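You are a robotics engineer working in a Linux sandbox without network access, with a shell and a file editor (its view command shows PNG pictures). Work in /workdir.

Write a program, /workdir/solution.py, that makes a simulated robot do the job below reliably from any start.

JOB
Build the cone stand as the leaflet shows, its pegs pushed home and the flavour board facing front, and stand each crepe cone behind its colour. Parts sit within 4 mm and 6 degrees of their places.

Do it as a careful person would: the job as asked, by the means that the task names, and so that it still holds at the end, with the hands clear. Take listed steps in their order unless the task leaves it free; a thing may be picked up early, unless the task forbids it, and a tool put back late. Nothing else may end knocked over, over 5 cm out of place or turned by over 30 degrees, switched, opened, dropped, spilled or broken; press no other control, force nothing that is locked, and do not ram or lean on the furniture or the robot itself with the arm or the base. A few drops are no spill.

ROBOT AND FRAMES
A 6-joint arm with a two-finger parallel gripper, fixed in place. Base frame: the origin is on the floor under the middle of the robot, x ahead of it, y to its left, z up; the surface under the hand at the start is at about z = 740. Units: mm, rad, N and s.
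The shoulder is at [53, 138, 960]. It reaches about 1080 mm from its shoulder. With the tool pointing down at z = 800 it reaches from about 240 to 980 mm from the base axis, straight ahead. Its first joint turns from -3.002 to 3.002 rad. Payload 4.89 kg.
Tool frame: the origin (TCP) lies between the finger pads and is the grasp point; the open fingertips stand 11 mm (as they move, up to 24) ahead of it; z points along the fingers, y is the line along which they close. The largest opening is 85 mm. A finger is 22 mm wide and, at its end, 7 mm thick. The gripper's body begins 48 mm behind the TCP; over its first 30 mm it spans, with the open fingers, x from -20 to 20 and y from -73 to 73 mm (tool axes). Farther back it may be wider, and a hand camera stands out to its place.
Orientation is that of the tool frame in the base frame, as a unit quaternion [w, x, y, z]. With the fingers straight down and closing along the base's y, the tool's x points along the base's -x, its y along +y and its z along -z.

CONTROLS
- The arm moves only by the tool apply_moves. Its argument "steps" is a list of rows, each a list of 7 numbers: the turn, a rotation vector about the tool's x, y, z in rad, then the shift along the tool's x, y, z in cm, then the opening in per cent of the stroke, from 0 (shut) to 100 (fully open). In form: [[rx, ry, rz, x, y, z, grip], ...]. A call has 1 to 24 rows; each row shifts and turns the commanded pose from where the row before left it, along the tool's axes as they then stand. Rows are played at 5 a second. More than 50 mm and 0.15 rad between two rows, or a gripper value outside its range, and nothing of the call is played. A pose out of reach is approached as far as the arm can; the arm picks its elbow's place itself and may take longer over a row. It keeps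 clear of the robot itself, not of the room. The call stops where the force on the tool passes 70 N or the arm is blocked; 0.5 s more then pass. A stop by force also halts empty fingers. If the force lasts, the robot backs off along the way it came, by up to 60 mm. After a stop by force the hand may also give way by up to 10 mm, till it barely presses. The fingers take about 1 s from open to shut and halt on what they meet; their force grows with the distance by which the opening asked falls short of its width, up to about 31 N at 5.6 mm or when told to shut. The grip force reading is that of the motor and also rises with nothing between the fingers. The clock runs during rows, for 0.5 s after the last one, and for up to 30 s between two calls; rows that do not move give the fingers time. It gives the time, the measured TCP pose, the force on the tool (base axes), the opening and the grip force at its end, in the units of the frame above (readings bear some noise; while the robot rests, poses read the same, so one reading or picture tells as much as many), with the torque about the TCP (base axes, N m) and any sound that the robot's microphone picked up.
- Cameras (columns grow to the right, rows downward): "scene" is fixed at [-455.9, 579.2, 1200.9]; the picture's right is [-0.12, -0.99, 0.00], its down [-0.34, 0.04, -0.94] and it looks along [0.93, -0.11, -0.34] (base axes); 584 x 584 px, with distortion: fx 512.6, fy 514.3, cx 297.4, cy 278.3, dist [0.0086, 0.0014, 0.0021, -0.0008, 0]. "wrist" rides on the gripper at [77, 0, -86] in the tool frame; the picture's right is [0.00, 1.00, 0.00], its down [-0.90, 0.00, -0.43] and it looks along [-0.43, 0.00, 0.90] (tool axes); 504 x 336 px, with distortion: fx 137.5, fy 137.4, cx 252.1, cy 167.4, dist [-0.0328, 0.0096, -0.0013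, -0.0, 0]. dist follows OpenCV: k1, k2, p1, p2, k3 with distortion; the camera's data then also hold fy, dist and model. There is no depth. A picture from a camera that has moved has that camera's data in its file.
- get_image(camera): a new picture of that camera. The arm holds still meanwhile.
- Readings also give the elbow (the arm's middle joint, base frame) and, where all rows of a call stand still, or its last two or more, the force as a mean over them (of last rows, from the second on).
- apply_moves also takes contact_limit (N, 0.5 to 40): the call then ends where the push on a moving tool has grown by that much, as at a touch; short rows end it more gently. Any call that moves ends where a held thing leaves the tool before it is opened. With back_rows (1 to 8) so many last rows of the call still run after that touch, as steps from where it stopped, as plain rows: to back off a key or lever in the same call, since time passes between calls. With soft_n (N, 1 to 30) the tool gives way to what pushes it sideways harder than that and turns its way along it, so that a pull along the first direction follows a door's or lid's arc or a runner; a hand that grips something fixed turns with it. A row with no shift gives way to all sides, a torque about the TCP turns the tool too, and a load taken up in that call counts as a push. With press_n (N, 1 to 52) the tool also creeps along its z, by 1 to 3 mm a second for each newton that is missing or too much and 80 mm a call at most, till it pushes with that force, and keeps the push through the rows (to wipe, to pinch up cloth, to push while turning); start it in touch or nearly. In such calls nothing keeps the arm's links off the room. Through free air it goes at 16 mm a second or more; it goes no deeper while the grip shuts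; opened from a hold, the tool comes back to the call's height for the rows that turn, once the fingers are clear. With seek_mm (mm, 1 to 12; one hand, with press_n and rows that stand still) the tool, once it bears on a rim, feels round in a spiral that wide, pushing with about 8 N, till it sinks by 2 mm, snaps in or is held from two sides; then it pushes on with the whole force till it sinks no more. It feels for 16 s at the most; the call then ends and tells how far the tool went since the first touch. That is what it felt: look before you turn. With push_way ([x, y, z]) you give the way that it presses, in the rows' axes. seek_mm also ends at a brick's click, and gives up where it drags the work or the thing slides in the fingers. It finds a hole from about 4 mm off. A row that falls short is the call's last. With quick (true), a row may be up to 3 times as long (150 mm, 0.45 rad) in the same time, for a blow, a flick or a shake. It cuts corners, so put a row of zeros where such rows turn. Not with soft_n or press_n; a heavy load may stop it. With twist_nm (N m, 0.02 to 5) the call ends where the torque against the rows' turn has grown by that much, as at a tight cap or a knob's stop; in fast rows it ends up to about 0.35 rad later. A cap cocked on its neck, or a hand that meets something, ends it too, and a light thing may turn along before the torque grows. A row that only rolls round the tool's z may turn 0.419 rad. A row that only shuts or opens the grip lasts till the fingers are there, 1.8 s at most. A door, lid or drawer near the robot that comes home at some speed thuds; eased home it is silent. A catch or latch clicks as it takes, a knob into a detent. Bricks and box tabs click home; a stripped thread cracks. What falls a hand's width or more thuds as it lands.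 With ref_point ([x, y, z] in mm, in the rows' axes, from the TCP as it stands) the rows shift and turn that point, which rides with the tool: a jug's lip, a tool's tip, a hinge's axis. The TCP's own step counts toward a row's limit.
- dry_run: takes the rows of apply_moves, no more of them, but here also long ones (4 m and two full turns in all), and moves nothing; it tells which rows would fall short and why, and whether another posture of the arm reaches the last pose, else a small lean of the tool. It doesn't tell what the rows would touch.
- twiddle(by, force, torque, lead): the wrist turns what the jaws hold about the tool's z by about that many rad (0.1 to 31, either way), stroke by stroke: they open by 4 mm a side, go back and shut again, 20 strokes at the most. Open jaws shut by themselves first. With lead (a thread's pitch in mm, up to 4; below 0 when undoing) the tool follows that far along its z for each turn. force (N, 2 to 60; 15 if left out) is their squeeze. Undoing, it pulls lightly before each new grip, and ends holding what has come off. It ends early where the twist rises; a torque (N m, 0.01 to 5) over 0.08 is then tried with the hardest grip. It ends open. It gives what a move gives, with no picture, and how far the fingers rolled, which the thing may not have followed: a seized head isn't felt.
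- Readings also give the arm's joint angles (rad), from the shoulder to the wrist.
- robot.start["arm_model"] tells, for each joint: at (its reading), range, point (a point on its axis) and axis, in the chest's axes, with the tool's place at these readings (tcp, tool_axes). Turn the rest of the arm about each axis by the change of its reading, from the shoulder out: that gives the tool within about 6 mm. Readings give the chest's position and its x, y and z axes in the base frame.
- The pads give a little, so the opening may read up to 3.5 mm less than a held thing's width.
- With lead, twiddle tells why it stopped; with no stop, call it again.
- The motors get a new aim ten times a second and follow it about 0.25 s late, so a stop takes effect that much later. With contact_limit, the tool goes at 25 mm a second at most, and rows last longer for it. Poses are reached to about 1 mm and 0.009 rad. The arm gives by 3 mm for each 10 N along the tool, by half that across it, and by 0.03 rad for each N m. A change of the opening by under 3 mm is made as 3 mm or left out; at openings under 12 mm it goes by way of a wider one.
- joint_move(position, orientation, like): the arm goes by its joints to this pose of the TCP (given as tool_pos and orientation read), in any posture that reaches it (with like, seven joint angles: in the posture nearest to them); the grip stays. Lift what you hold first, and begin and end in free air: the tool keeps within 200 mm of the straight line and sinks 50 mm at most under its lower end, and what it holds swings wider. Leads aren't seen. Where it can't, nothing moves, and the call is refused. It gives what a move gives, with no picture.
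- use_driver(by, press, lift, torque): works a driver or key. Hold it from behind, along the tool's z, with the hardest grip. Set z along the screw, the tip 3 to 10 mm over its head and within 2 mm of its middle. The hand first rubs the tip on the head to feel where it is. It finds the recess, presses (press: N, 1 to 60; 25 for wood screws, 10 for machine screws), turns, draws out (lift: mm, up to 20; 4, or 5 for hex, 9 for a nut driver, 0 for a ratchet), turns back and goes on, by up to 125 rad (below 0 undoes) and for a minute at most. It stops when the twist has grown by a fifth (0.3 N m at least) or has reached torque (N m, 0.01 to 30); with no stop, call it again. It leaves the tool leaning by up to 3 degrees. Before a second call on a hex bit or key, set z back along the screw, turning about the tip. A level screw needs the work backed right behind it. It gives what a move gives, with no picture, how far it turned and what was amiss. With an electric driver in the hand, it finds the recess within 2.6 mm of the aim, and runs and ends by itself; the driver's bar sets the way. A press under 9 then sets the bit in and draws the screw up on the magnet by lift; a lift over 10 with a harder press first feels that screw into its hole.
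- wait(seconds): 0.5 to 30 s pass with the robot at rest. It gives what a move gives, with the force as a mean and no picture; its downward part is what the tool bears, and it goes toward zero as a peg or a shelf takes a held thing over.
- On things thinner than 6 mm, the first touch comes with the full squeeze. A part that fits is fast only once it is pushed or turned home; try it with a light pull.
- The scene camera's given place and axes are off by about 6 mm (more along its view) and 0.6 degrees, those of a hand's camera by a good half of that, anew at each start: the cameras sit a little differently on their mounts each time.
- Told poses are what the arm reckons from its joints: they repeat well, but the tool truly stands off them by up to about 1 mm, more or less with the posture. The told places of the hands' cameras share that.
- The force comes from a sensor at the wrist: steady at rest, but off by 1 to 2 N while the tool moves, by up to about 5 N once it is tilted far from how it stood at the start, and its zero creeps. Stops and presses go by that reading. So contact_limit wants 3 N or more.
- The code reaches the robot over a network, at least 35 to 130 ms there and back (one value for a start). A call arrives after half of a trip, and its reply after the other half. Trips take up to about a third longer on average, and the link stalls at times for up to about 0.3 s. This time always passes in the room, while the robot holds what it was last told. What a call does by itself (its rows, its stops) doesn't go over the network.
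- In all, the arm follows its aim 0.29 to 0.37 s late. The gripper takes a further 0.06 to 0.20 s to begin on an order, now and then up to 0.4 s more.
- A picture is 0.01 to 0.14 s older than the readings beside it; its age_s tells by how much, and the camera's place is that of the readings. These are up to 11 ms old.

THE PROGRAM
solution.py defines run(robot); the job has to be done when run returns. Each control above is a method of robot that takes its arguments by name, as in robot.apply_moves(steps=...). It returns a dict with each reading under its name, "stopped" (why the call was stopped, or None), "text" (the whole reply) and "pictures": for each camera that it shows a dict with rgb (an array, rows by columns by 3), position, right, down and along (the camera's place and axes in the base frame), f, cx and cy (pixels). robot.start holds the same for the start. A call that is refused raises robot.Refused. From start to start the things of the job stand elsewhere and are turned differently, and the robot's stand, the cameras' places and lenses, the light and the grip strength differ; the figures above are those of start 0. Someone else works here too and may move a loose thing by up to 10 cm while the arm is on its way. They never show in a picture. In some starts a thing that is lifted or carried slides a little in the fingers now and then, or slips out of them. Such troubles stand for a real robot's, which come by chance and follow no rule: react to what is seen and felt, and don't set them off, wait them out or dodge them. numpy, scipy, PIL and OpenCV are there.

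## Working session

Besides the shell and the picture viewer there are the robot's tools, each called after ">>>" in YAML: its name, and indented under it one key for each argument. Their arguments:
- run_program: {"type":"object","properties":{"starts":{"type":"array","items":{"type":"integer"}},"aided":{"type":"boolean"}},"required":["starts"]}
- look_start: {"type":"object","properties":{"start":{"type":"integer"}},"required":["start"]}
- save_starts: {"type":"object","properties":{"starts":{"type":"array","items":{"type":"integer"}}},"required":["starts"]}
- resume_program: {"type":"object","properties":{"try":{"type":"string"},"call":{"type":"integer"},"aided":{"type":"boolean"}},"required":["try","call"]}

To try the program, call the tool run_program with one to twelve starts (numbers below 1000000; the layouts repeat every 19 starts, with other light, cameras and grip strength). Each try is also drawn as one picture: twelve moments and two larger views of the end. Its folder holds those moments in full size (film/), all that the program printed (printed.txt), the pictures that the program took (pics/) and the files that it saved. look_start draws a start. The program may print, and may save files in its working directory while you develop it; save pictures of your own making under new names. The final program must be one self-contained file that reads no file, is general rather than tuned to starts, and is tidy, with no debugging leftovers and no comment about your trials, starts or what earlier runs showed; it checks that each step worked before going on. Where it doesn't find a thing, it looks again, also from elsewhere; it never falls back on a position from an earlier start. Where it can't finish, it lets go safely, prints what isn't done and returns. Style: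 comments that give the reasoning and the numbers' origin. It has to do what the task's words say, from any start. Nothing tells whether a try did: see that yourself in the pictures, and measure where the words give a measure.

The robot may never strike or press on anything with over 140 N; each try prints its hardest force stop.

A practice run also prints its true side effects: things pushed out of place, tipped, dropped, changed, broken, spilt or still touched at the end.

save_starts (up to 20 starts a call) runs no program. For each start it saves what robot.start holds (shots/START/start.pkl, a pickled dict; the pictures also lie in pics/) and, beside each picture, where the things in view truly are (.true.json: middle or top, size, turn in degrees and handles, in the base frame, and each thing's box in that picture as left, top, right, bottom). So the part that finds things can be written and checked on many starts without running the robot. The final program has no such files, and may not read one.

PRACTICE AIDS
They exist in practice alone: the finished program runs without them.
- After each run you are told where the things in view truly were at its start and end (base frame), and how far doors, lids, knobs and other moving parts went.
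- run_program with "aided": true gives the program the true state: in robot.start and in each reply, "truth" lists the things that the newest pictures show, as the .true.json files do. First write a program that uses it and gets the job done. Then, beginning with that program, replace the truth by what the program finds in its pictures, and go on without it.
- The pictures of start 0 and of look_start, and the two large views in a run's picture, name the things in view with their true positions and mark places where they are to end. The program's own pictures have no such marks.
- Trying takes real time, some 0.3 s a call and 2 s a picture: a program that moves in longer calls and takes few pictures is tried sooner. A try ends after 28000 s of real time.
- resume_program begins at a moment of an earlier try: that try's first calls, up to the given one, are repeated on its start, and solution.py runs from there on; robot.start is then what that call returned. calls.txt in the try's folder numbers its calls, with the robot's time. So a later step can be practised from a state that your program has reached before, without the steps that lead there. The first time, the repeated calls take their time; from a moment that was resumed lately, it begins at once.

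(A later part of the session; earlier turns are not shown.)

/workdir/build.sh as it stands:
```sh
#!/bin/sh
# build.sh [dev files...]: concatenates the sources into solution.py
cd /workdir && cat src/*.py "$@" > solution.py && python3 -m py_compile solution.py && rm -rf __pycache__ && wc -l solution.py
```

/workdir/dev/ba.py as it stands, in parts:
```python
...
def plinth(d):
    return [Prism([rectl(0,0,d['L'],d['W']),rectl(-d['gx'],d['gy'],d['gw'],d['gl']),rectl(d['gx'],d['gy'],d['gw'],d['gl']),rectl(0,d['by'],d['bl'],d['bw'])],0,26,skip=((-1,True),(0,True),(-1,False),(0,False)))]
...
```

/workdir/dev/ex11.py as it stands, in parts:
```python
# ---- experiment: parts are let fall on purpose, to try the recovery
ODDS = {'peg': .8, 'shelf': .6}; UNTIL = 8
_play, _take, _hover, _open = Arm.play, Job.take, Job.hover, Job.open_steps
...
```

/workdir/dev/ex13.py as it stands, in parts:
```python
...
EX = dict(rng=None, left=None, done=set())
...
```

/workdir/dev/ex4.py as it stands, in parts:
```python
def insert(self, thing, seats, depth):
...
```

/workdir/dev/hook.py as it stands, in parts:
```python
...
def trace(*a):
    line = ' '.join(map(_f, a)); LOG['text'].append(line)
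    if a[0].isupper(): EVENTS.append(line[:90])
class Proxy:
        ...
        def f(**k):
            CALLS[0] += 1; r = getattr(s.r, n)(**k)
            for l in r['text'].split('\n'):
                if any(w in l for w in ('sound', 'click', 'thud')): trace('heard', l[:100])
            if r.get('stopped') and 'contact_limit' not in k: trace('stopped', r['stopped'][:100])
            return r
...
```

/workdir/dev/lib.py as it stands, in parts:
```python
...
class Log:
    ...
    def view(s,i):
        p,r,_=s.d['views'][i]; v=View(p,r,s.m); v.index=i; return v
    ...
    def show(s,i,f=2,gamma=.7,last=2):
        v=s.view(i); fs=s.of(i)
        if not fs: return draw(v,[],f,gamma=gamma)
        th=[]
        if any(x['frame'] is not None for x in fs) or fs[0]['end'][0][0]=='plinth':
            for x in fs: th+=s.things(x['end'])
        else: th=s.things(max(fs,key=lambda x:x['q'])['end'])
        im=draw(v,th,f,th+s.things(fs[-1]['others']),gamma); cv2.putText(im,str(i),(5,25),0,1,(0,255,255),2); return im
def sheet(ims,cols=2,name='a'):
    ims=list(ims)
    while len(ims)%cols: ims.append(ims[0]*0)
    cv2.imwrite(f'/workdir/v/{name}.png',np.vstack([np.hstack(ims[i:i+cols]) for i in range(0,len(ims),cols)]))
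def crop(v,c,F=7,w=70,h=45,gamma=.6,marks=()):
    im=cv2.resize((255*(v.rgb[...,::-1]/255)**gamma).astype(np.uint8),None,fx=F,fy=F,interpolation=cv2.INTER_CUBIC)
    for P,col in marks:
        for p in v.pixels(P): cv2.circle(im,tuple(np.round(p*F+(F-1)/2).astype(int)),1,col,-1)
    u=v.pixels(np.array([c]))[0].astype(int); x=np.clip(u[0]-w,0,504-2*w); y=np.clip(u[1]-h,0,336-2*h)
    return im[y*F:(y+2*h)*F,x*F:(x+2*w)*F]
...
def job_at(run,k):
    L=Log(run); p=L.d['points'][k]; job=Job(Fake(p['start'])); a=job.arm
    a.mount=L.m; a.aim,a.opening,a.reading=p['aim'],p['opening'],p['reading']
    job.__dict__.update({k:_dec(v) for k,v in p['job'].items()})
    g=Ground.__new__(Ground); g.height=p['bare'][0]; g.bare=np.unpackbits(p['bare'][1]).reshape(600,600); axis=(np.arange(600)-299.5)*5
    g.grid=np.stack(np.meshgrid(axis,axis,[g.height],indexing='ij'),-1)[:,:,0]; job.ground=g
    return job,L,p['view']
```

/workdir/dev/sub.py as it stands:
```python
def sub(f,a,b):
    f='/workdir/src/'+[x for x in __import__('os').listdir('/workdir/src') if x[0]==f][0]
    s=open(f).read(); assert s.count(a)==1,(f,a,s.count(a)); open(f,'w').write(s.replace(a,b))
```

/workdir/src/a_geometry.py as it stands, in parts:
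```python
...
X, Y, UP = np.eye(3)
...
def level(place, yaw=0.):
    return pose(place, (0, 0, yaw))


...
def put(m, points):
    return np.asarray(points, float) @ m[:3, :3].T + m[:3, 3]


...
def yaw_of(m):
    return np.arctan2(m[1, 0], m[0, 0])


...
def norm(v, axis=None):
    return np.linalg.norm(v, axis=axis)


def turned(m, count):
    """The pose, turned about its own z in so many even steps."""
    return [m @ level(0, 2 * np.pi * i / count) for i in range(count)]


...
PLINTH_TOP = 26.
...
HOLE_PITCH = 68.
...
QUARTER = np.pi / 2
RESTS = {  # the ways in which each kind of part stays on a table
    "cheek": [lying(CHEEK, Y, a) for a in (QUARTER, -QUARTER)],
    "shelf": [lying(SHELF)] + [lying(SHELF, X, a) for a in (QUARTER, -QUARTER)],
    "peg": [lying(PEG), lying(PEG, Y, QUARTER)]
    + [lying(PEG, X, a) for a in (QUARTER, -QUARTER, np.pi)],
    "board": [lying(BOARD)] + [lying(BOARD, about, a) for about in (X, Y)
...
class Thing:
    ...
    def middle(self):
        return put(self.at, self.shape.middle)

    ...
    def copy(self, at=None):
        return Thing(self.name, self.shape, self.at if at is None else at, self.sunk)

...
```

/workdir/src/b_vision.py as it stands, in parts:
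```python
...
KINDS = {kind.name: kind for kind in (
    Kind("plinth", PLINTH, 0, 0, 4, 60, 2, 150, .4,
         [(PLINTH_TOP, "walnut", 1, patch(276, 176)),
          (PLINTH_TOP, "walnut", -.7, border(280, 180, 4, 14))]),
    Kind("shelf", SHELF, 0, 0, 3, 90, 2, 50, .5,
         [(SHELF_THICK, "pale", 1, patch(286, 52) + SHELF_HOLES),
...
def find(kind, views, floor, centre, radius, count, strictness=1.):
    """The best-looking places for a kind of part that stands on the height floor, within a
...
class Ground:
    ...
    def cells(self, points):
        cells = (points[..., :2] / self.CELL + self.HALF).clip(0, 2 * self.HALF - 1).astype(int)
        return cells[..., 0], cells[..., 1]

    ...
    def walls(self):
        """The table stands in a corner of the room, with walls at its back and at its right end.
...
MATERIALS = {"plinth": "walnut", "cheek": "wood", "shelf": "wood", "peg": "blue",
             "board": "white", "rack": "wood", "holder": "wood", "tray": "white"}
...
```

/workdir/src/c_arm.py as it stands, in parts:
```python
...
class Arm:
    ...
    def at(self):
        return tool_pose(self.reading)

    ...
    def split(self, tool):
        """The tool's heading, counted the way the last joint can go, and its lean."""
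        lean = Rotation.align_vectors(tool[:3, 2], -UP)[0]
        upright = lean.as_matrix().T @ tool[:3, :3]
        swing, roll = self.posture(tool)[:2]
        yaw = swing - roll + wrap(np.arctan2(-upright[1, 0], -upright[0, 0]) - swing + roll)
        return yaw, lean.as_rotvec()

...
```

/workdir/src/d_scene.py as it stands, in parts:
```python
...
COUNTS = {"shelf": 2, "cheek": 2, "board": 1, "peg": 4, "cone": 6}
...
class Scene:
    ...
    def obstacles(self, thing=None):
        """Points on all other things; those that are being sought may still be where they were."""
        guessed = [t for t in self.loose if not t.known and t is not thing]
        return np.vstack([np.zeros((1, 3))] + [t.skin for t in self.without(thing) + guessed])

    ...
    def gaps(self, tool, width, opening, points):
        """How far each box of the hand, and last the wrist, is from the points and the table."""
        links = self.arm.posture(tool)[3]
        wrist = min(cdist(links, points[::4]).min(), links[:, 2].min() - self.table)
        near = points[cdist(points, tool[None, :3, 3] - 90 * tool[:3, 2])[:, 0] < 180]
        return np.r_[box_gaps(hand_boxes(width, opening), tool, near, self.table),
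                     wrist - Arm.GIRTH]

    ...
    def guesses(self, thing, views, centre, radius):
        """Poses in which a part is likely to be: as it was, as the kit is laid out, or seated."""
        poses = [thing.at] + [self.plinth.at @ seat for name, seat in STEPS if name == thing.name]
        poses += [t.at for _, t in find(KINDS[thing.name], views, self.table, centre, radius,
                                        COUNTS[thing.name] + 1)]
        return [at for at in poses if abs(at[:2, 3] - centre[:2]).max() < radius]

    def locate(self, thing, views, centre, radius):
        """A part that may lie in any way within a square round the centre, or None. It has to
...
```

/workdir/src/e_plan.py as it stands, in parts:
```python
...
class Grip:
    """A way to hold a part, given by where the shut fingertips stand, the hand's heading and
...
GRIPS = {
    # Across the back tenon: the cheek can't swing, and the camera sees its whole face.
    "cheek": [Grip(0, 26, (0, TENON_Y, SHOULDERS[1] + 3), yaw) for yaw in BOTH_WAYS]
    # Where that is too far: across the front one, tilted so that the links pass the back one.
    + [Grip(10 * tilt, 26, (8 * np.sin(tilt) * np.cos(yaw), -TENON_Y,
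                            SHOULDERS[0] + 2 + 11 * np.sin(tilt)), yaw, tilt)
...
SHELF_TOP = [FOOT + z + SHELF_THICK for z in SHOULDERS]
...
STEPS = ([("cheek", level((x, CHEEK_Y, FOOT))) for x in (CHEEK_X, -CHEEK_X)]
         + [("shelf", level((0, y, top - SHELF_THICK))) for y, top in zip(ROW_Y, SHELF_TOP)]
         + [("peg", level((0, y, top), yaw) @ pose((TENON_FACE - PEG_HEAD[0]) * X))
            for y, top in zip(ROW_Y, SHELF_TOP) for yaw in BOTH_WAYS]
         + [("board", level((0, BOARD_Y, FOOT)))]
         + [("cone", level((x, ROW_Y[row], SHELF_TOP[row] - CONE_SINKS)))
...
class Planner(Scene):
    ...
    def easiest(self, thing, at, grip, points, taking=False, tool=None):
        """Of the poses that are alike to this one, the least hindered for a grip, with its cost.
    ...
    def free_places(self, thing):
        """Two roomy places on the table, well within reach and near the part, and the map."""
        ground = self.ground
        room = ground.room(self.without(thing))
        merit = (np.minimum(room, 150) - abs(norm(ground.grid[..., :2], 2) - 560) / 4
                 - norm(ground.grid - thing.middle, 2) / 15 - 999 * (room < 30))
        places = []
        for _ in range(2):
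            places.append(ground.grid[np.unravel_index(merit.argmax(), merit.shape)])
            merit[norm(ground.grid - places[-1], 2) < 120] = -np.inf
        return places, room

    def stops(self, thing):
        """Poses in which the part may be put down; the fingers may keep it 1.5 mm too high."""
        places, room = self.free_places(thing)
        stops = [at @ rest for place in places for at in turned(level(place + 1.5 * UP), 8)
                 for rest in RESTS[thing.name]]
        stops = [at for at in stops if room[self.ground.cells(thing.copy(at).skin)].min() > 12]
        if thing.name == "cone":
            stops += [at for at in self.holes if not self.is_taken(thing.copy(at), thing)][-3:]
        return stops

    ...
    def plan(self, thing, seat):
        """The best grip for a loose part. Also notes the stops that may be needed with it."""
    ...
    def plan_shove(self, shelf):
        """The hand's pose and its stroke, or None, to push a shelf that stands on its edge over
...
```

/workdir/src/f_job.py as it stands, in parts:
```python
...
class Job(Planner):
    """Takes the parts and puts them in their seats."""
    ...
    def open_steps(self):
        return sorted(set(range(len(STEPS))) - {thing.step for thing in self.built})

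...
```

```bash
cd /workdir && grep -n -E "locate|searching|found" runs/046_start201/trace.txt | cut -c1-220 | head -24; grep -n -E "locate|searching|found" runs/046_start17/trace.txt | cut -c1-220 | grep -v "locate shelf$" | head -24; python3 - <<'EOF'
exec(open('/workdir/dev/lib.py').read())
L=Log('046_start201'); P=L.d['points']; q=[p['view'] for p in P][4]; print([p['view'] for p in P])
print([t for t in L.d['views'][q][2] if 'shelf' in t['name']])
ims=[crop(L.view(i),np.array([650,672,767.]),2,110,75,.8) for i in range(q,q+4)]
L=Log('046_start17'); P=L.d['points']; q=[p['view'] for p in P][5]; T=[t for t in L.d['views'][q][2] if 'shelf' in t['name']]; print(T)
ims+=[crop(L.view(i),np.array([600,580,800.]),2,110,75,.8) for i in range(q,q+4)]
sheet(ims,4)
EOF
```

```text
102:searching shelf [639.2 653.0 746.7]
104:locate shelf
105:#42 #43 #44 #45 #46 #47 #48 locate shelf
106:locate shelf
107:locate shelf
108:locate shelf
109:locate shelf
110:locate shelf
111:locate shelf
112:locate shelf
113:locate shelf
114:TROUBLE shelf the shelf was not found [753.7 199.8 1100.8]
116:searching shelf [639.2 653.0 746.7]
118:locate shelf
119:#53 #54 #55 #56 #57 #58 #59 locate shelf
120:locate shelf
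121:locate shelf
122:locate shelf
123:locate shelf
124:locate shelf
125:locate shelf
126:locate shelf
127:locate shelf
128:TROUBLE shelf the shelf was not found [753.5 199.9 1100.0]
115:searching shelf [572.8 595.8 746.7]
127:TROUBLE shelf the shelf was not found [753.8 200.1 1099.6]
129:searching shelf [572.8 595.8 746.7]
131:locate shelf [65.7 78.6 403.3 830.3 857.3 -0.7 0.1 0.7]
142:TROUBLE shelf the shelf was not found [753.5 200.7 1099.0]
144:searching shelf [572.8 595.8 746.7]
146:locate shelf [70.4 66.8 581.3 606.5 858.3 -0.0 -0.0 1.0]
148:locate shelf [91.8 73.2 550.8 593.7 858.1 -0.0 0.0 1.0] [66.8 78.9 556.3 580.4 839.5 -0.0 1.0 0.3] [62.1 76.3 545.8 605.8 840.1 0.0 0.9 0.3]
149:found [550.8 593.7 858.1] [-0.0 0.0 1.0] truth (550.00 593.00 858.00) 0
[11, 17, 23, 31, 38, 49, 60, 75, 98, 121, 144, 159, 182, 197, 220, 239]
[{'name': 'cone shelf', 'centre': [556.0, 559.0, 846.0], 'size': [290.0, 56.0, 12.0], 'yaw': 138.0, 'tilt': 0, 'foot_top_z': [840.0, 852.0]}, {'name': 'cone shelf', 'centre': [650.0, 672.0, 767.0], 'size': [290.0, 56.0, 12.0], 'yaw': 135.0, 'tilt': 123, 'foot_top_z': [740.0, 793.0]}]
[{'name': 'cone shelf', 'centre': [550.0, 593.0, 858.0], 'size': [290.0, 56.0, 12.0], 'yaw': 22.0, 'tilt': 0, 'foot_top_z': [852.0, 864.0]}, {'name': 'cone shelf', 'centre': [590.0, 543.0, 846.0], 'size': [290.0, 56.0, 12.0], 'yaw': 125.0, 'tilt': 0, 'foot_top_z': [840.0, 852.0]}]
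```

View /workdir/v/a.png

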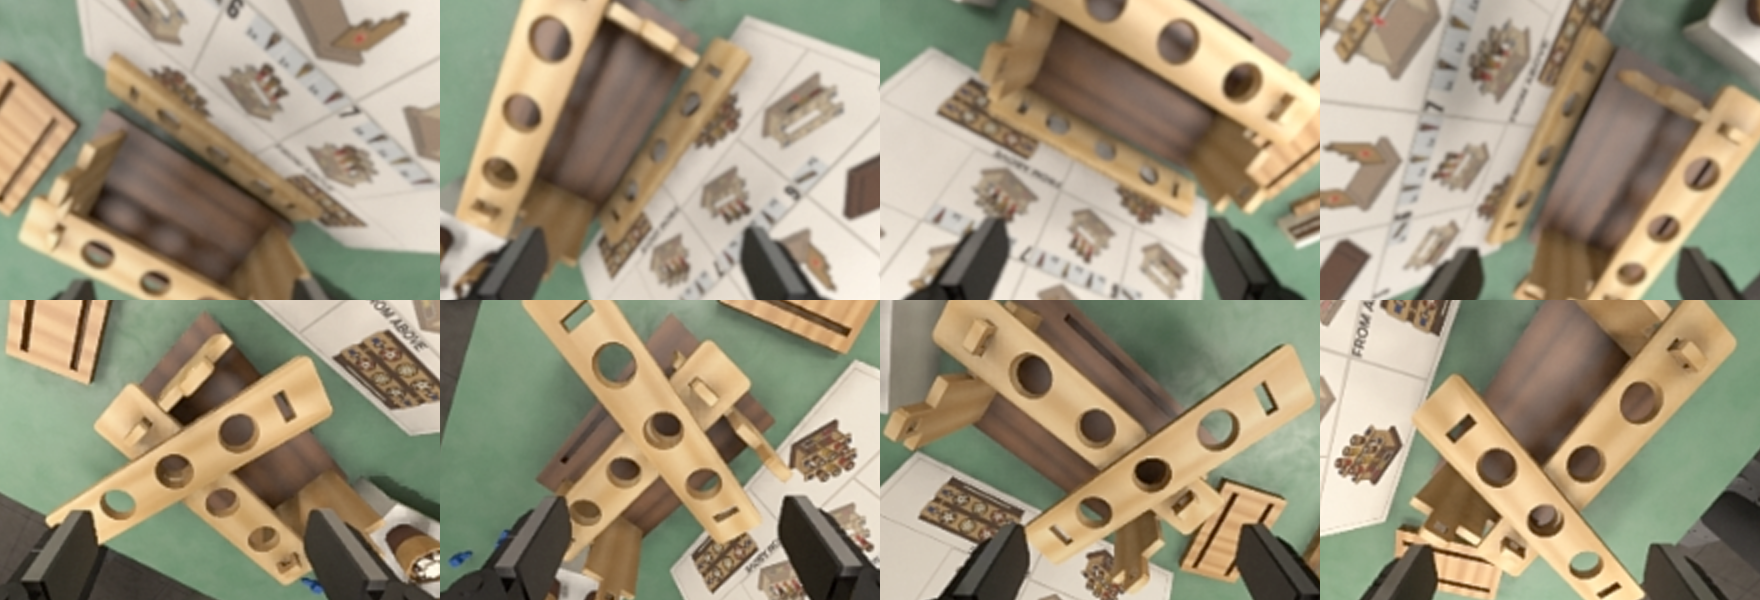

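```bash
cd /workdir && cat > dev/q21.py <<'EOF'
exec(open('/workdir/dev/lib.py').read())
for a in sys.argv[1:]:
  r,k=a.split(':'); job,L,vi=job_at(r,int(k)); job.arm.walls=job.ground.walls()
  th=[t for t in job.loose if not t.known][0]
  for off in (0,11):
    views=[L.view(i) for i in range(vi+off,vi+off+4)]
    last=np.r_[th.middle[:2],job.table+60]
    for m in (None,'white'):
        if m: MATERIALS['leaflet']=m
        else: MATERIALS.pop('leaflet',0)
        t0=time.time(); f=job.locate(th,views,last,170+145); print(m,time.time()-t0)
  if f:
    th.at,th.known=f.at,True; step=job.open_steps()[0]
    try: g=job.plan(th,STEPS[step][1]); print(g.width,g.widest,g.final, job.gaps(th.at@g.tool,g.width,g.opening,job.obstacles(th)))
    except Trouble as e: print(e, job.plan_shove(th))
EOF
python3 dev/q21.py 046_start201:4 046_start17:5 2>&1 | cut -c1-250
```

```text
locate shelf
None 9.182809114456177
locate shelf [ 59.97  87.35 654.73 679.38 768.1    0.     1.     0.  ] [ 59.73  86.1  666.77 670.08 768.4    0.12   0.99   0.02] [ 58.18  87.16 667.9  668.19 768.1    0.     1.     0.  ]
white 11.18605351448059
locate shelf
None 9.958388566970825
locate shelf [ 61.73  87.5  654.14 678.65 768.1    0.     1.     0.  ] [ 71.76  77.25 651.72 675.69 769.69   0.03   0.72   0.7 ] [ 60.36  87.81 653.42 676.95 762.62  -0.     0.99   0.1 ]
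white 11.172613382339478
plan shelf inf None None 12
shove inf None
no grip on the shelf is within reach None
locate shelf [ 63.    64.93 603.6  615.73 859.01  -0.02   0.04   1.  ]
None 10.59938383102417
locate shelf [ 77.57  68.62 733.29 696.31 744.26  -0.     0.58   0.81] [ 61.2   71.94 724.93 690.87 761.26  -0.01  -1.     0.04]
white 6.925328969955444
locate shelf [ 59.95  82.43 565.14 599.86 774.33  -0.03  -0.97   0.23] [ 58.77  68.67 644.23 621.05 816.57  -0.2   -0.95   0.24]
None 7.349225044250488
locate shelf
white 6.068816900253296
```

```bash
cd /workdir && python3 - <<'EOF'
import sys; sys.path.insert(0,'/workdir/dev')
from sub import sub
sub('d','''        """Poses in which a part is likely to be: as it was, as the kit is laid out, or seated."""
        poses = [thing.at] + [self.plinth.at @ seat for name, seat in STEPS if name == thing.name]
        poses += [t.at for _, t in find(KINDS[thing.name], views, self.table, centre, radius,
                                        COUNTS[thing.name] + 1)]
''','''        """Poses in which a part is likely to be: as it was, seated, as the kit is laid out, or
        lying like that on the stand."""
        poses = [thing.at] + [self.plinth.at @ seat for name, seat in STEPS if name == thing.name]
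        for floor in (0, PLINTH_TOP, *SHELF_TOP) if thing.name == "shelf" else (0,):
            poses += [t.at for _, t in find(KINDS[thing.name], views, self.table + floor, centre,
                                            radius, COUNTS[thing.name] + 1, .6 if floor else 1)]
''')
s=open('/workdir/dev/ex11.py').read()
s=s.replace("ODDS = {'peg': .8, 'shelf': .6}; UNTIL = 8","ODDS = {}; UNTIL = 4")
s+='''
_plan = Job.plan
def plan(self, thing, seat):
    if thing.name != 'shelf' or id(thing) in EX: return _plan(self, thing, seat)
    c = 20 + 30 * [0, .25, .45][int(EX['rng'].integers(3))]; pts = self.obstacles(thing); self.layovers = []
    cost, at, g = min([(*self.easiest(thing, thing.at, g, pts, True), g) for g in GRIPS['shelf'] if g.width < 50 and g.cost == c], key=lambda b: b[0])
    trace('WEB', c, cost); thing.at = at; EX[id(thing)] = 1
    return g
Job.plan = plan
'''
open('/workdir/dev/ex13.py','w').write(s)
EOF
sed -i "s/for m in (None,'white')/for m in (None,)/" dev/q21.py; python3 dev/q21.py 046_start17:5 2>&1 | cut -c1-250; ./build.sh dev/hook.py dev/ex13.py
```

```text
locate shelf [ 89.84  72.42 550.81 593.65 857.99   0.    -0.01   1.  ] [ 63.    64.93 603.6  615.73 859.01  -0.02   0.04   1.  ] [ 62.95  63.76 488.25 567.87 857.9    0.    -0.01   1.  ]
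None 12.057511568069458
locate shelf [ 89.21  71.76 551.   593.67 858.27   0.    -0.01   1.  ] [ 59.95  82.43 565.14 599.86 774.33  -0.03  -0.97   0.23] [ 64.67  63.51 488.43 567.87 858.39   0.    -0.01   1.  ]
None 9.993380308151245
plan shelf 7.068845752205659 4.0 [-0.   -0.01 -1.  ] 0
56 58.5 True [  2.06   2.42  11.91  13.79  20.16  69.59  58.7   92.28 155.61]
2459 solution.py
```

>>> run_program:
  starts: [201,203,205]
  aided: true

```text
start 201: the program ran to its end; ended at 534 s after 220 calls; force stops 0; side effects: none; picture: runs/047_start201/film.png
truly, at the start (base frame, mm): stand plinth middle [574.0, 579.0, 753.0], turned -42.0 degrees; stand cheek middle [381.0, 744.0, 825.0], turned -55.0 degrees; stand cheek middle [413.0, 698.0, 825.0], turned -55.0 degrees; cone shelf middle [333.0, 513.0, 746.0], turned -48.0 degrees; locking peg middle [151.0, 769.0, 748.0], turned 75.0 degrees; locking peg middle [773.0, 136.0, 748.0], turned -17.0 degrees; red crepe cone middle [784.0, 378.0, 814.0], turned -46.0 degrees; yellow crepe cone middle [781.0, 272.0, 814.0], turned -46.0 degrees; brown crepe cone middle [678.0, 378.0, 814.0], turned -46.0 degrees; cone shelf middle [583.0, 292.0, 746.0], turned -50.0 degrees; locking peg middle [164.0, 670.0, 748.0], turned 150.0 degrees; red crepe cone middle [836.0, 325.0, 814.0], turned -46.0 degrees; yellow crepe cone middle [730.0, 325.0, 814.0], turned -46.0 degrees; brown crepe cone middle [733.0, 431.0, 814.0], turned -46.0 degrees; flavour board middle [331.0, 839.0, 773.0], turned 17.0 degrees; cone holder middle [757.0, 352.0, 780.0], turned -46.0 degrees
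truly, at the end (base frame, mm): stand plinth middle [574.0, 579.0, 753.0], turned -42.0 degrees; stand cheek middle [498.0, 662.0, 829.0], turned -42.0 degrees; stand cheek middle [664.0, 511.0, 829.0], turned -42.0 degrees; cone shelf middle [557.0, 559.0, 846.0], turned -42.0 degrees; locking peg middle [151.0, 769.0, 748.0], turned 75.0 degrees; locking peg middle [773.0, 136.0, 748.0], turned -17.0 degrees; red crepe cone middle [784.0, 378.0, 814.0], turned -46.0 degrees; yellow crepe cone middle [781.0, 272.0, 814.0], turned -46.0 degrees; brown crepe cone middle [678.0, 378.0, 814.0], turned -46.0 degrees; cone shelf middle [607.0, 614.0, 886.0], turned 138.0 degrees; locking peg middle [164.0, 670.0, 748.0], turned 150.0 degrees; red crepe cone middle [836.0, 325.0, 814.0], turned -46.0 degrees; yellow crepe cone middle [730.0, 325.0, 814.0], turned -46.0 degrees; brown crepe cone middle [733.0, 431.0, 814.0], turned -46.0 degrees; flavour board middle [331.0, 839.0, 773.0], turned 17.0 degrees; cone holder middle [757.0, 352.0, 780.0], turned -46.0 degrees
The stand is built and filled.
built 4 cpu 177 seen 15 worst shelf 1.5 cheek 0.8 board 370.3 peg 437.3 cone 298.2 tilt 0 bbbbbb WEB 27.50 1.44|WEB 33.50 2.33|TROUBLE shelf the fingers missed the shelf [552.8 312.0 769.6]

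start 203: the program ran to its end; ended at 632 s after 257 calls; force stops 0; side effects: none; picture: runs/047_start203/film.png
truly, at the start (base frame, mm): stand plinth middle [548.0, 388.0, 753.0], turned -44.0 degrees; stand cheek middle [366.0, 595.0, 825.0], turned -60.0 degrees; stand cheek middle [394.0, 546.0, 825.0], turned -60.0 degrees; cone shelf middle [325.0, 364.0, 746.0], turned -47.0 degrees; locking peg middle [63.0, 527.0, 748.0], turned -82.0 degrees; locking peg middle [691.0, -59.0, 748.0], turned -168.0 degrees; red crepe cone middle [804.0, 137.0, 814.0], turned -52.0 degrees; yellow crepe cone middle [790.0, 32.0, 814.0], turned -52.0 degrees; brown crepe cone middle [699.0, 149.0, 814.0], turned -52.0 degrees; cone shelf middle [556.0, 119.0, 746.0], turned -46.0 degrees; locking peg middle [158.0, 437.0, 748.0], turned 132.0 degrees; locking peg middle [740.0, -23.0, 748.0], turned -44.0 degrees; red crepe cone middle [850.0, 79.0, 814.0], turned -52.0 degrees; yellow crepe cone middle [744.0, 91.0, 814.0], turned -52.0 degrees; brown crepe cone middle [758.0, 196.0, 814.0], turned -52.0 degrees; flavour board middle [269.0, 631.0, 773.0], turned 42.0 degrees
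truly, at the end (base frame, mm): stand plinth middle [548.0, 388.0, 753.0], turned -44.0 degrees; stand cheek middle [473.0, 472.0, 829.0], turned -43.0 degrees; stand cheek middle [635.0, 318.0, 829.0], turned -44.0 degrees; cone shelf middle [528.0, 368.0, 846.0], turned 136.0 degrees; locking peg middle [63.0, 527.0, 748.0], turned -82.0 degrees; locking peg middle [691.0, -59.0, 748.0], turned -168.0 degrees; red crepe cone middle [804.0, 137.0, 814.0], turned -52.0 degrees; yellow crepe cone middle [790.0, 32.0, 814.0], turned -52.0 degrees; brown crepe cone middle [699.0, 149.0, 814.0], turned -52.0 degrees; cone shelf middle [579.0, 422.0, 886.0], turned -44.0 degrees; locking peg middle [158.0, 437.0, 748.0], turned 132.0 degrees; locking peg middle [740.0, -23.0, 748.0], turned -44.0 degrees; red crepe cone middle [850.0, 79.0, 814.0], turned -52.0 degrees; yellow crepe cone middle [744.0, 91.0, 814.0], turned -52.0 degrees; brown crepe cone middle [758.0, 196.0, 814.0], turned -52.0 degrees; flavour board middle [269.0, 631.0, 773.0], turned 42.0 degrees
The stand is built and filled.
built 4 cpu 224 seen 15 worst shelf 1.7 cheek 1.7 board 373.9 peg 403.3 cone 361.7 tilt 0 bbbbbb WEB 33.50 2.33|TROUBLE shelf the fingers missed the shelf [294.7 383.9 772.7]|DROPPED shelf the part slipped out of the fingers [324.7 351.4 792.0]|WEB 20 1.00

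start 205: the program ran to its end; ended at 485 s after 214 calls; force stops 0; side effects: none; picture: runs/047_start205/film.png
truly, at the start (base frame, mm): stand plinth middle [463.0, 461.0, 753.0], turned -50.0 degrees; stand cheek middle [273.0, 643.0, 825.0], turned -50.0 degrees; stand cheek middle [309.0, 600.0, 825.0], turned -50.0 degrees; cone shelf middle [242.0, 433.0, 746.0], turned -35.0 degrees; locking peg middle [57.0, 608.0, 748.0], turned 111.0 degrees; locking peg middle [619.0, 160.0, 748.0], turned -22.0 degrees; red crepe cone middle [729.0, 270.0, 814.0], turned -54.0 degrees; yellow crepe cone middle [712.0, 165.0, 814.0], turned -54.0 degrees; brown crepe cone middle [624.0, 284.0, 814.0], turned -54.0 degrees; cone shelf middle [440.0, 177.0, 746.0], turned -46.0 degrees; locking peg middle [190.0, 667.0, 748.0], turned 151.0 degrees; locking peg middle [660.0, 49.0, 748.0], turned -69.0 degrees; red crepe cone middle [773.0, 210.0, 814.0], turned -54.0 degrees; yellow crepe cone middle [668.0, 225.0, 814.0], turned -54.0 degrees; brown crepe cone middle [686.0, 329.0, 814.0], turned -54.0 degrees; flavour board middle [278.0, 800.0, 773.0], turned 45.0 degrees
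truly, at the end (base frame, mm): stand plinth middle [463.0, 461.0, 753.0], turned -50.0 degrees; stand cheek middle [398.0, 553.0, 829.0], turned -50.0 degrees; stand cheek middle [542.0, 382.0, 829.0], turned -50.0 degrees; cone shelf middle [441.0, 444.0, 846.0], turned 130.0 degrees; locking peg middle [57.0, 608.0, 748.0], turned 111.0 degrees; locking peg middle [619.0, 160.0, 748.0], turned -22.0 degrees; red crepe cone middle [729.0, 270.0, 814.0], turned -54.0 degrees; yellow crepe cone middle [712.0, 165.0, 814.0], turned -54.0 degrees; brown crepe cone middle [624.0, 284.0, 814.0], turned -54.0 degrees; cone shelf middle [498.0, 492.0, 886.0], turned 130.0 degrees; locking peg middle [190.0, 667.0, 748.0], turned 151.0 degrees; locking peg middle [660.0, 49.0, 748.0], turned -69.0 degrees; red crepe cone middle [773.0, 210.0, 814.0], turned -54.0 degrees; yellow crepe cone middle [668.0, 225.0, 814.0], turned -54.0 degrees; brown crepe cone middle [686.0, 329.0, 814.0], turned -54.0 degrees; flavour board middle [278.0, 800.0, 773.0], turned 45.0 degrees
The stand is built and filled.
built 4 cpu 169 seen 15 worst shelf 1.4 cheek 0.7 board 408.1 peg 294.0 cone 317.4 tilt 0 bbbbbb WEB 33.50 2.33|TROUBLE shelf the fingers missed the shelf [208.7 444.9 769.4]|WEB 20 1.00
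```

```bash
cd /workdir; for r in 201 203 205; do echo == $r; awk '/== point 2/,0' runs/047_start$r/trace.txt | grep -E "^(WEB|gripped|lifted|TROUBLE|DROPPED|found|plan)|held" | cut -c1-130 | head -24; done; git status 2>/dev/null | head -1; tail -5 solution.py
```

```text
== 201
WEB 27.50 1.44
gripped 38.80 21.40 [-1.3 -0.7 3.1]
lifted 38.80 [-0.6 -0.3 -2.5]
#25 held 0.87 [3.3 0.2 -0.5] [0.001 -0.019 -0.001] [3.1 0.2 0.8]
#26 held 0.89 [0.176 0.006 -0.167] [0.000 0.003 0.000] [3.2 0.2 0.6]
found [387.8 483.3 752.9] [0.0 -0.0 1.0] truth (389.00 483.00 752.00) 3
plan shelf 0.014 0.000 [-0.0 -0.0 -1.0] 0
gripped 55.90 21.90 [-0.3 -0.3 0.6]
lifted 55.90 [-0.5 -0.7 -1.4]
#37 held 0.82 [-0.163 0.267 0.178] [-0.000 -0.006 -0.001] [0.462 0.266 -0.140]
#38 held 0.80 [-0.113 -0.068 0.227] [-0.000 0.004 0.001] [0.348 0.198 0.085]
#39 held 0.82 [0.002 0.041 -0.089] [0.000 -0.001 -0.000] [0.350 0.240 -0.004]
#40 held 0.79 [0.029 -0.003 -0.125] [0.000 -0.002 -0.000] [0.379 0.237 -0.128]
#41 held 0.79 [0.016 -0.003 -0.001] [0.000 -0.000 0.000] [0.395 0.233 -0.129]
WEB 33.50 2.33
gripped 35.20 22.50 [-1.4 -0.3 4.8]
TROUBLE shelf the fingers missed the shelf [552.8 312.0 769.6]
found [577.2 289.0 746.1] [0.0 0.0 1.0] truth (578.00 289.00 746.00) 0
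plan shelf 1.56 0.000 [-0.0 0.0 -1.0] 0
gripped 55.90 21.60 [-1.2 -0.6 0.7]
lifted 55.90 [-0.3 -0.6 -1.1]
#55 held 0.85 [1.3 0.3 -0.0] [-0.000 -0.002 -0.000] [1.2 0.3 -0.1]
#56 held 0.80 [-0.193 -0.017 0.109] [0.000 0.007 0.000] [1.0 0.3 0.0]
#57 held 0.83 [0.077 -0.041 -0.005] [0.000 -0.003 -0.000] [1.1 0.2 0.0]
== 203
WEB 33.50 2.33
gripped 31.90 39.20 [2.2 3.0 12.3]
TROUBLE shelf the fingers missed the shelf [294.7 383.9 772.7]
found [324.4 351.7 745.9] [0.0 0.0 1.0] truth (326.00 351.00 746.00) 0
plan shelf 1.56 0.000 [-0.0 0.0 -1.0] 0
gripped 55.90 38.40 [-0.200 -0.400 -0.300]
stopped stopped in row 4: the held thing left the tool; the commanded pose is now the measured one
DROPPED shelf the part slipped out of the fingers [324.7 351.4 792.0]
found [322.9 350.2 745.9] [0.0 0.0 1.0] truth (324.00 350.00 746.00) 0
plan shelf 1.56 0.000 [-0.0 0.0 -1.0] 0
gripped 55.90 38.60 [0.400 -0.400 0.000]
lifted 55.90 [0.0 -0.3 -1.6]
#49 held 0.84 [1.5 0.3 -0.1] [0.000 -0.000 0.003] [1.7 0.3 0.0]
#50 held 0.82 [0.0 0.0 6.9] [0.000 0.000 0.001] [1.8 0.3 6.9]
#51 held 0.83 [-0.101 0.001 0.132] [-0.000 -0.003 0.001] [1.6 0.3 7.0]
#52 held 0.81 [0.000 0.009 -0.011] [0.000 -0.001 -0.000] [1.6 0.3 7.0]
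#53 held 0.81 [0.007 -0.004 -0.003] [0.000 -0.000 0.000] [1.6 0.3 7.0]
WEB 20 1.00
gripped 40.40 38.00 [0.000 0.000 0.000]
lifted 40.40 [0.3 -0.4 -1.5]
#57 held 0.92 [1.3 0.1 -0.3] [-0.001 -0.004 0.005] [0.7 0.1 0.1]
#58 held 0.93 [-0.044 0.005 0.039] [-0.000 0.000 0.000] [0.6 0.1 0.1]
found [541.2 127.6 745.9] [0.0 0.0 1.0] truth (542.00 127.00 746.00) 0
plan shelf 1.56 0.000 [-0.0 0.0 -1.0] 0
== 205
WEB 33.50 2.33
gripped 34.70 38.80 [0.1 -0.5 6.7]
TROUBLE shelf the fingers missed the shelf [208.7 444.9 769.4]
found [237.3 427.7 746.0] [0.0 0.0 1.0] truth (238.00 428.00 746.00) 0
plan shelf 1.56 0.000 [-0.0 0.0 -1.0] 0
gripped 56.20 38.40 [-0.9 -0.7 1.5]
lifted 56.20 [-0.3 -1.2 -1.2]
#35 held 0.83 [0.7 0.6 -0.2] [-0.000 0.000 0.003] [0.5 0.6 -0.2]
#36 held 0.75 [-0.043 0.016 -0.077] [0.000 -0.000 -0.000] [0.5 0.6 -0.3]
#37 held 0.80 [-0.031 -0.024 0.031] [0.000 0.000 0.000] [0.5 0.6 -0.3]
#38 held 0.79 [0.012 -0.013 -0.013] [0.000 -0.001 -0.000] [0.5 0.6 -0.3]
#39 held 0.79 [0.008 0.000 -0.019] [-0.000 -0.000 0.000] [0.5 0.6 -0.3]
WEB 20 1.00
gripped 40.60 37.60 [-1.7 -1.4 3.1]
lifted 40.60 [-0.4 0.2 -0.7]
#43 held 0.93 [0.5 0.4 -0.2] [-0.001 -0.011 0.001] [0.355 0.416 0.096]
#44 held 0.93 [0.019 -0.019 0.036] [0.000 0.001 0.000] [0.374 0.397 0.131]
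found [490.5 187.4 746.0] [0.0 0.0 1.0] truth (492.00 187.00 746.00) 0
plan shelf 1.56 0.000 [-0.0 0.0 -1.0] 0
gripped 56.20 38.00 [-0.6 -0.3 2.2]
lifted 56.20 [0.100 0.100 0.000]
#55 held 0.83 [0.7 0.6 -0.1] [-0.000 -0.001 0.004] [0.2 0.6 -0.6]
#56 held 0.83 [-0.015 -0.043 0.026] [0.000 0.002 -0.000] [0.1 0.6 -0.6]
#57 held 0.87 [-0.022 0.007 0.125] [0.000 0.006 -0.000] [0.1 0.6 -0.4]
    c = 20 + 30 * [0, .25, .45][int(EX['rng'].integers(3))]; pts = self.obstacles(thing); self.layovers = []
    cost, at, g = min([(*self.easiest(thing, thing.at, g, pts, True), g) for g in GRIPS['shelf'] if g.width < 50 and g.cost == c], key=lambda b: b[0])
    trace('WEB', c, cost); thing.at = at; EX[id(thing)] = 1
    return g
Job.plan = plan
```

```bash
cd /workdir && python3 - <<'EOF'
import sys; sys.path.insert(0,'/workdir/dev')
from sub import sub
sub('e','''(QUARTER, -QUARTER), (0, .25, -.25, .45, -.45))],''','''(QUARTER, -QUARTER), (0, .25, -.25))],''')
sub('e','''    edges meet each hole's wall 14.5 mm from its middle, or nearer if they are tilted."""
    grip = Grip(20 + 30 * abs(tilt), HOLE_PITCH - 30, (x, 0, 2 + 11 * abs(tilt)), yaw, tilt,
                final=False)
    grip.widest += 4
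    return grip
''','''    edges meet each hole's wall about 14 mm from its middle."""
    return Grip(20 + 30 * abs(tilt), HOLE_PITCH - 28, (x, 0, 2 + 11 * abs(tilt)), yaw, tilt,
                final=False)
''')
EOF
awk '/== point 2/,/== point 4/' runs/047_start201/trace.txt | cut -c1-150 | head -24; python3 - <<'EOF'
exec(open('/workdir/dev/lib.py').read())
L=Log('047_start201'); sheet([L.show(i,1) for i in (26,27,28,29)],2)
EOF
```

```text
== point 2 shelf call 80 t 179.60
WEB 27.50 1.44
#23 spot shelf 0.91 [-0.041 -0.298 0.000]
#24 spot shelf 0.90 [-0.375 -0.298 0.000]
gripped 38.80 21.40 [-1.3 -0.7 3.1]
lifted 38.80 [-0.6 -0.3 -2.5]
#25 held 0.87 [3.3 0.2 -0.5] [0.001 -0.019 -0.001] [3.1 0.2 0.8]
#26 held 0.89 [0.176 0.006 -0.167] [0.000 0.003 0.000] [3.2 0.2 0.6]
poke False -3.40 [-0.9 0.6 0.3] [0.030 0.070 -0.100]
== point 3 shelf call 101 t 215.00
searching shelf [388.1 482.6 751.6]
#27 #28 #29 #30 stand 0.85 [-0.3 1.0 0.0] -0.007
locate shelf [92.5 90.1 387.8 483.2 754.1 -0.0 0.0 1.0] [92.3 90.2 387.8 483.2 754.0 -0.0 0.0 1.0] [92.4 89.9 387.9 483.3 754.0 0.0 -0.0 1.0]
#31 #32 #33 #34 stand 0.85 [-0.053 -0.182 0.499] -0.000
locate shelf [87.4 91.4 387.8 483.3 752.9 0.0 -0.0 1.0] [87.4 91.3 387.7 483.2 752.9 -0.0 0.0 1.0] [87.5 91.3 387.7 483.2 753.0 -0.0 0.0 1.0]
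found [387.8 483.3 752.9] [0.0 -0.0 1.0] truth (389.00 483.00 752.00) 3
plan shelf 0.014 0.000 [-0.0 -0.0 -1.0] 0
#35 spot shelf 0.94 [-0.126 0.197 0.000]
#36 spot shelf 0.85 [-0.016 0.281 0.000]
gripped 55.90 21.90 [-0.3 -0.3 0.6]
lifted 55.90 [-0.5 -0.7 -1.4]
#37 held 0.82 [-0.163 0.267 0.178] [-0.000 -0.006 -0.001] [0.462 0.266 -0.140]
#38 held 0.80 [-0.113 -0.068 0.227] [-0.000 0.004 0.001] [0.348 0.198 0.085]
stand 0.82 [-0.5 -0.4 0.4] 0.001
```

View /workdir/v/a.png

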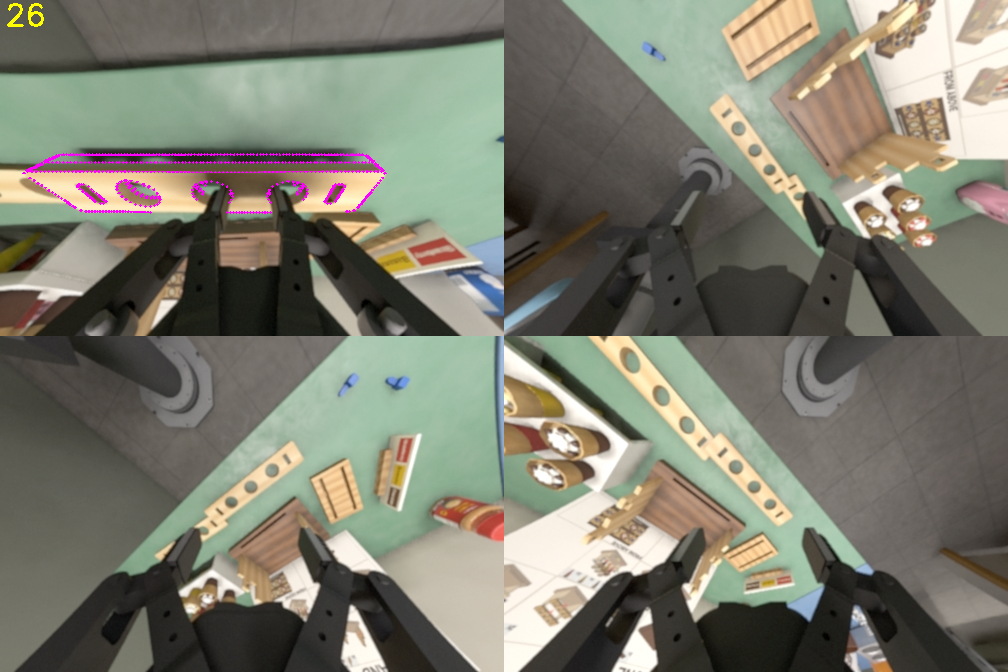

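```bash
cd /workdir && python3 - <<'EOF'
import sys; sys.path.insert(0,'/workdir/dev')
from sub import sub
sub('e','''"""Two roomy places on the table, well within reach and near the part, and the map."""''','''"""Roomy places well within reach and near the part, the best first, and the map."""''')
sub('e','''        for _ in range(2):
            places.append(ground.grid[np.unravel_index(merit.argmax(), merit.shape)])
            merit[norm(ground.grid - places[-1], 2) < 120] = -np.inf
''','''        for _ in range(20):
            places.append(ground.grid[np.unravel_index(merit.argmax(), merit.shape)])
            merit[norm(ground.grid - places[-1], 2) < 80] = -np.inf
''')
sub('e','''        """Poses in which the part may be put down; the fingers may keep it 1.5 mm too high."""
        places, room = self.free_places(thing)
        stops = [at @ rest for place in places for at in turned(level(place + 1.5 * UP), 8)
                 for rest in RESTS[thing.name]]
        stops = [at for at in stops if room[self.ground.cells(thing.copy(at).skin)].min() > 12]
''','''        """Poses in which the part may be put down, at the first two places that have room for it.
        The fingers may keep it 1.5 mm too high."""
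        places, room = self.free_places(thing)
        rests = RESTS[thing.name][:1 if thing.name == "shelf" else None]
        groups = [[at @ rest for at in turned(level(place + 1.5 * UP, yaw_of(self.plinth.at)), 8)
                   for rest in rests
                   if room[self.ground.cells(thing.copy(at @ rest).skin)].min() > 12]
                  for place in places]
        stops = sum([group for group in groups if group][:2], [])
''')
EOF
cat > dev/q22.py <<'EOF'
exec(open('/workdir/dev/lib.py').read())
for r in sys.argv[1:]:
    job,L,vi=job_at(r,2); job.arm.walls=job.ground.walls()
    for name in ('shelf','peg','cheek','board'):
        for th in [t for t in job.loose+job.built if t.name==name][:2]:
            t0=time.time(); S=job.stops(th); print(r,name,len(S),np.unique(np.round([put(s,th.shape.middle)[:2] for s in S]),axis=0).tolist(),'%.1f'%(time.time()-t0))
EOF
python3 dev/q22.py 047_start201 047_start205 046_start17 | cut -c1-120; ./build.sh dev/hook.py
```

```text
047_start201 shelf 4 [[582.0, 282.0], [728.0, 82.0]] 0.4
047_start201 shelf 2 [[328.0, 542.0]] 0.4
047_start201 peg 80 [[718.0, 112.0], [798.0, 102.0]] 0.4
047_start201 peg 80 [[132.0, 798.0], [222.0, 738.0]] 0.4
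047_start201 cheek 0 [] 0.4
047_start201 cheek 7 [[232.0, 938.0], [308.0, 982.0]] 0.4
047_start201 board 28 [[227.0, 728.0], [228.0, 728.0], [438.0, 352.0]] 0.4
047_start205 shelf 4 [[492.0, 188.0], [592.0, 22.0]] 0.4
047_start205 shelf 4 [[72.0, 738.0], [228.0, 438.0]] 0.4
047_start205 peg 80 [[598.0, 27.0], [598.0, 28.0], [678.0, 7.0], [678.0, 8.0]] 0.4
047_start205 peg 80 [[528.0, 232.0], [582.0, 168.0]] 0.4
047_start205 cheek 10 [[72.0, 738.0], [73.0, 738.0], [768.0, 28.0]] 0.4
047_start205 cheek 9 [[-28.0, 678.0], [72.0, 738.0], [73.0, 738.0]] 0.4
047_start205 board 72 [[-28.0, 678.0], [-27.0, 678.0], [78.0, 742.0]] 0.4
046_start17 shelf 4 [[602.0, 312.0], [912.0, 152.0]] 0.4
046_start17 shelf 4 [[198.0, 892.0], [348.0, 608.0]] 0.3
046_start17 peg 80 [[438.0, 422.0], [802.0, 152.0]] 0.4
046_start17 peg 80 [[438.0, 422.0], [842.0, 108.0]] 0.4
046_start17 cheek 10 [[198.0, 892.0], [842.0, 108.0]] 0.4
046_start17 cheek 10 [[198.0, 892.0], [842.0, 108.0]] 0.4
046_start17 board 32 [[108.0, 808.0], [438.0, 422.0]] 0.4
2422 solution.py
```

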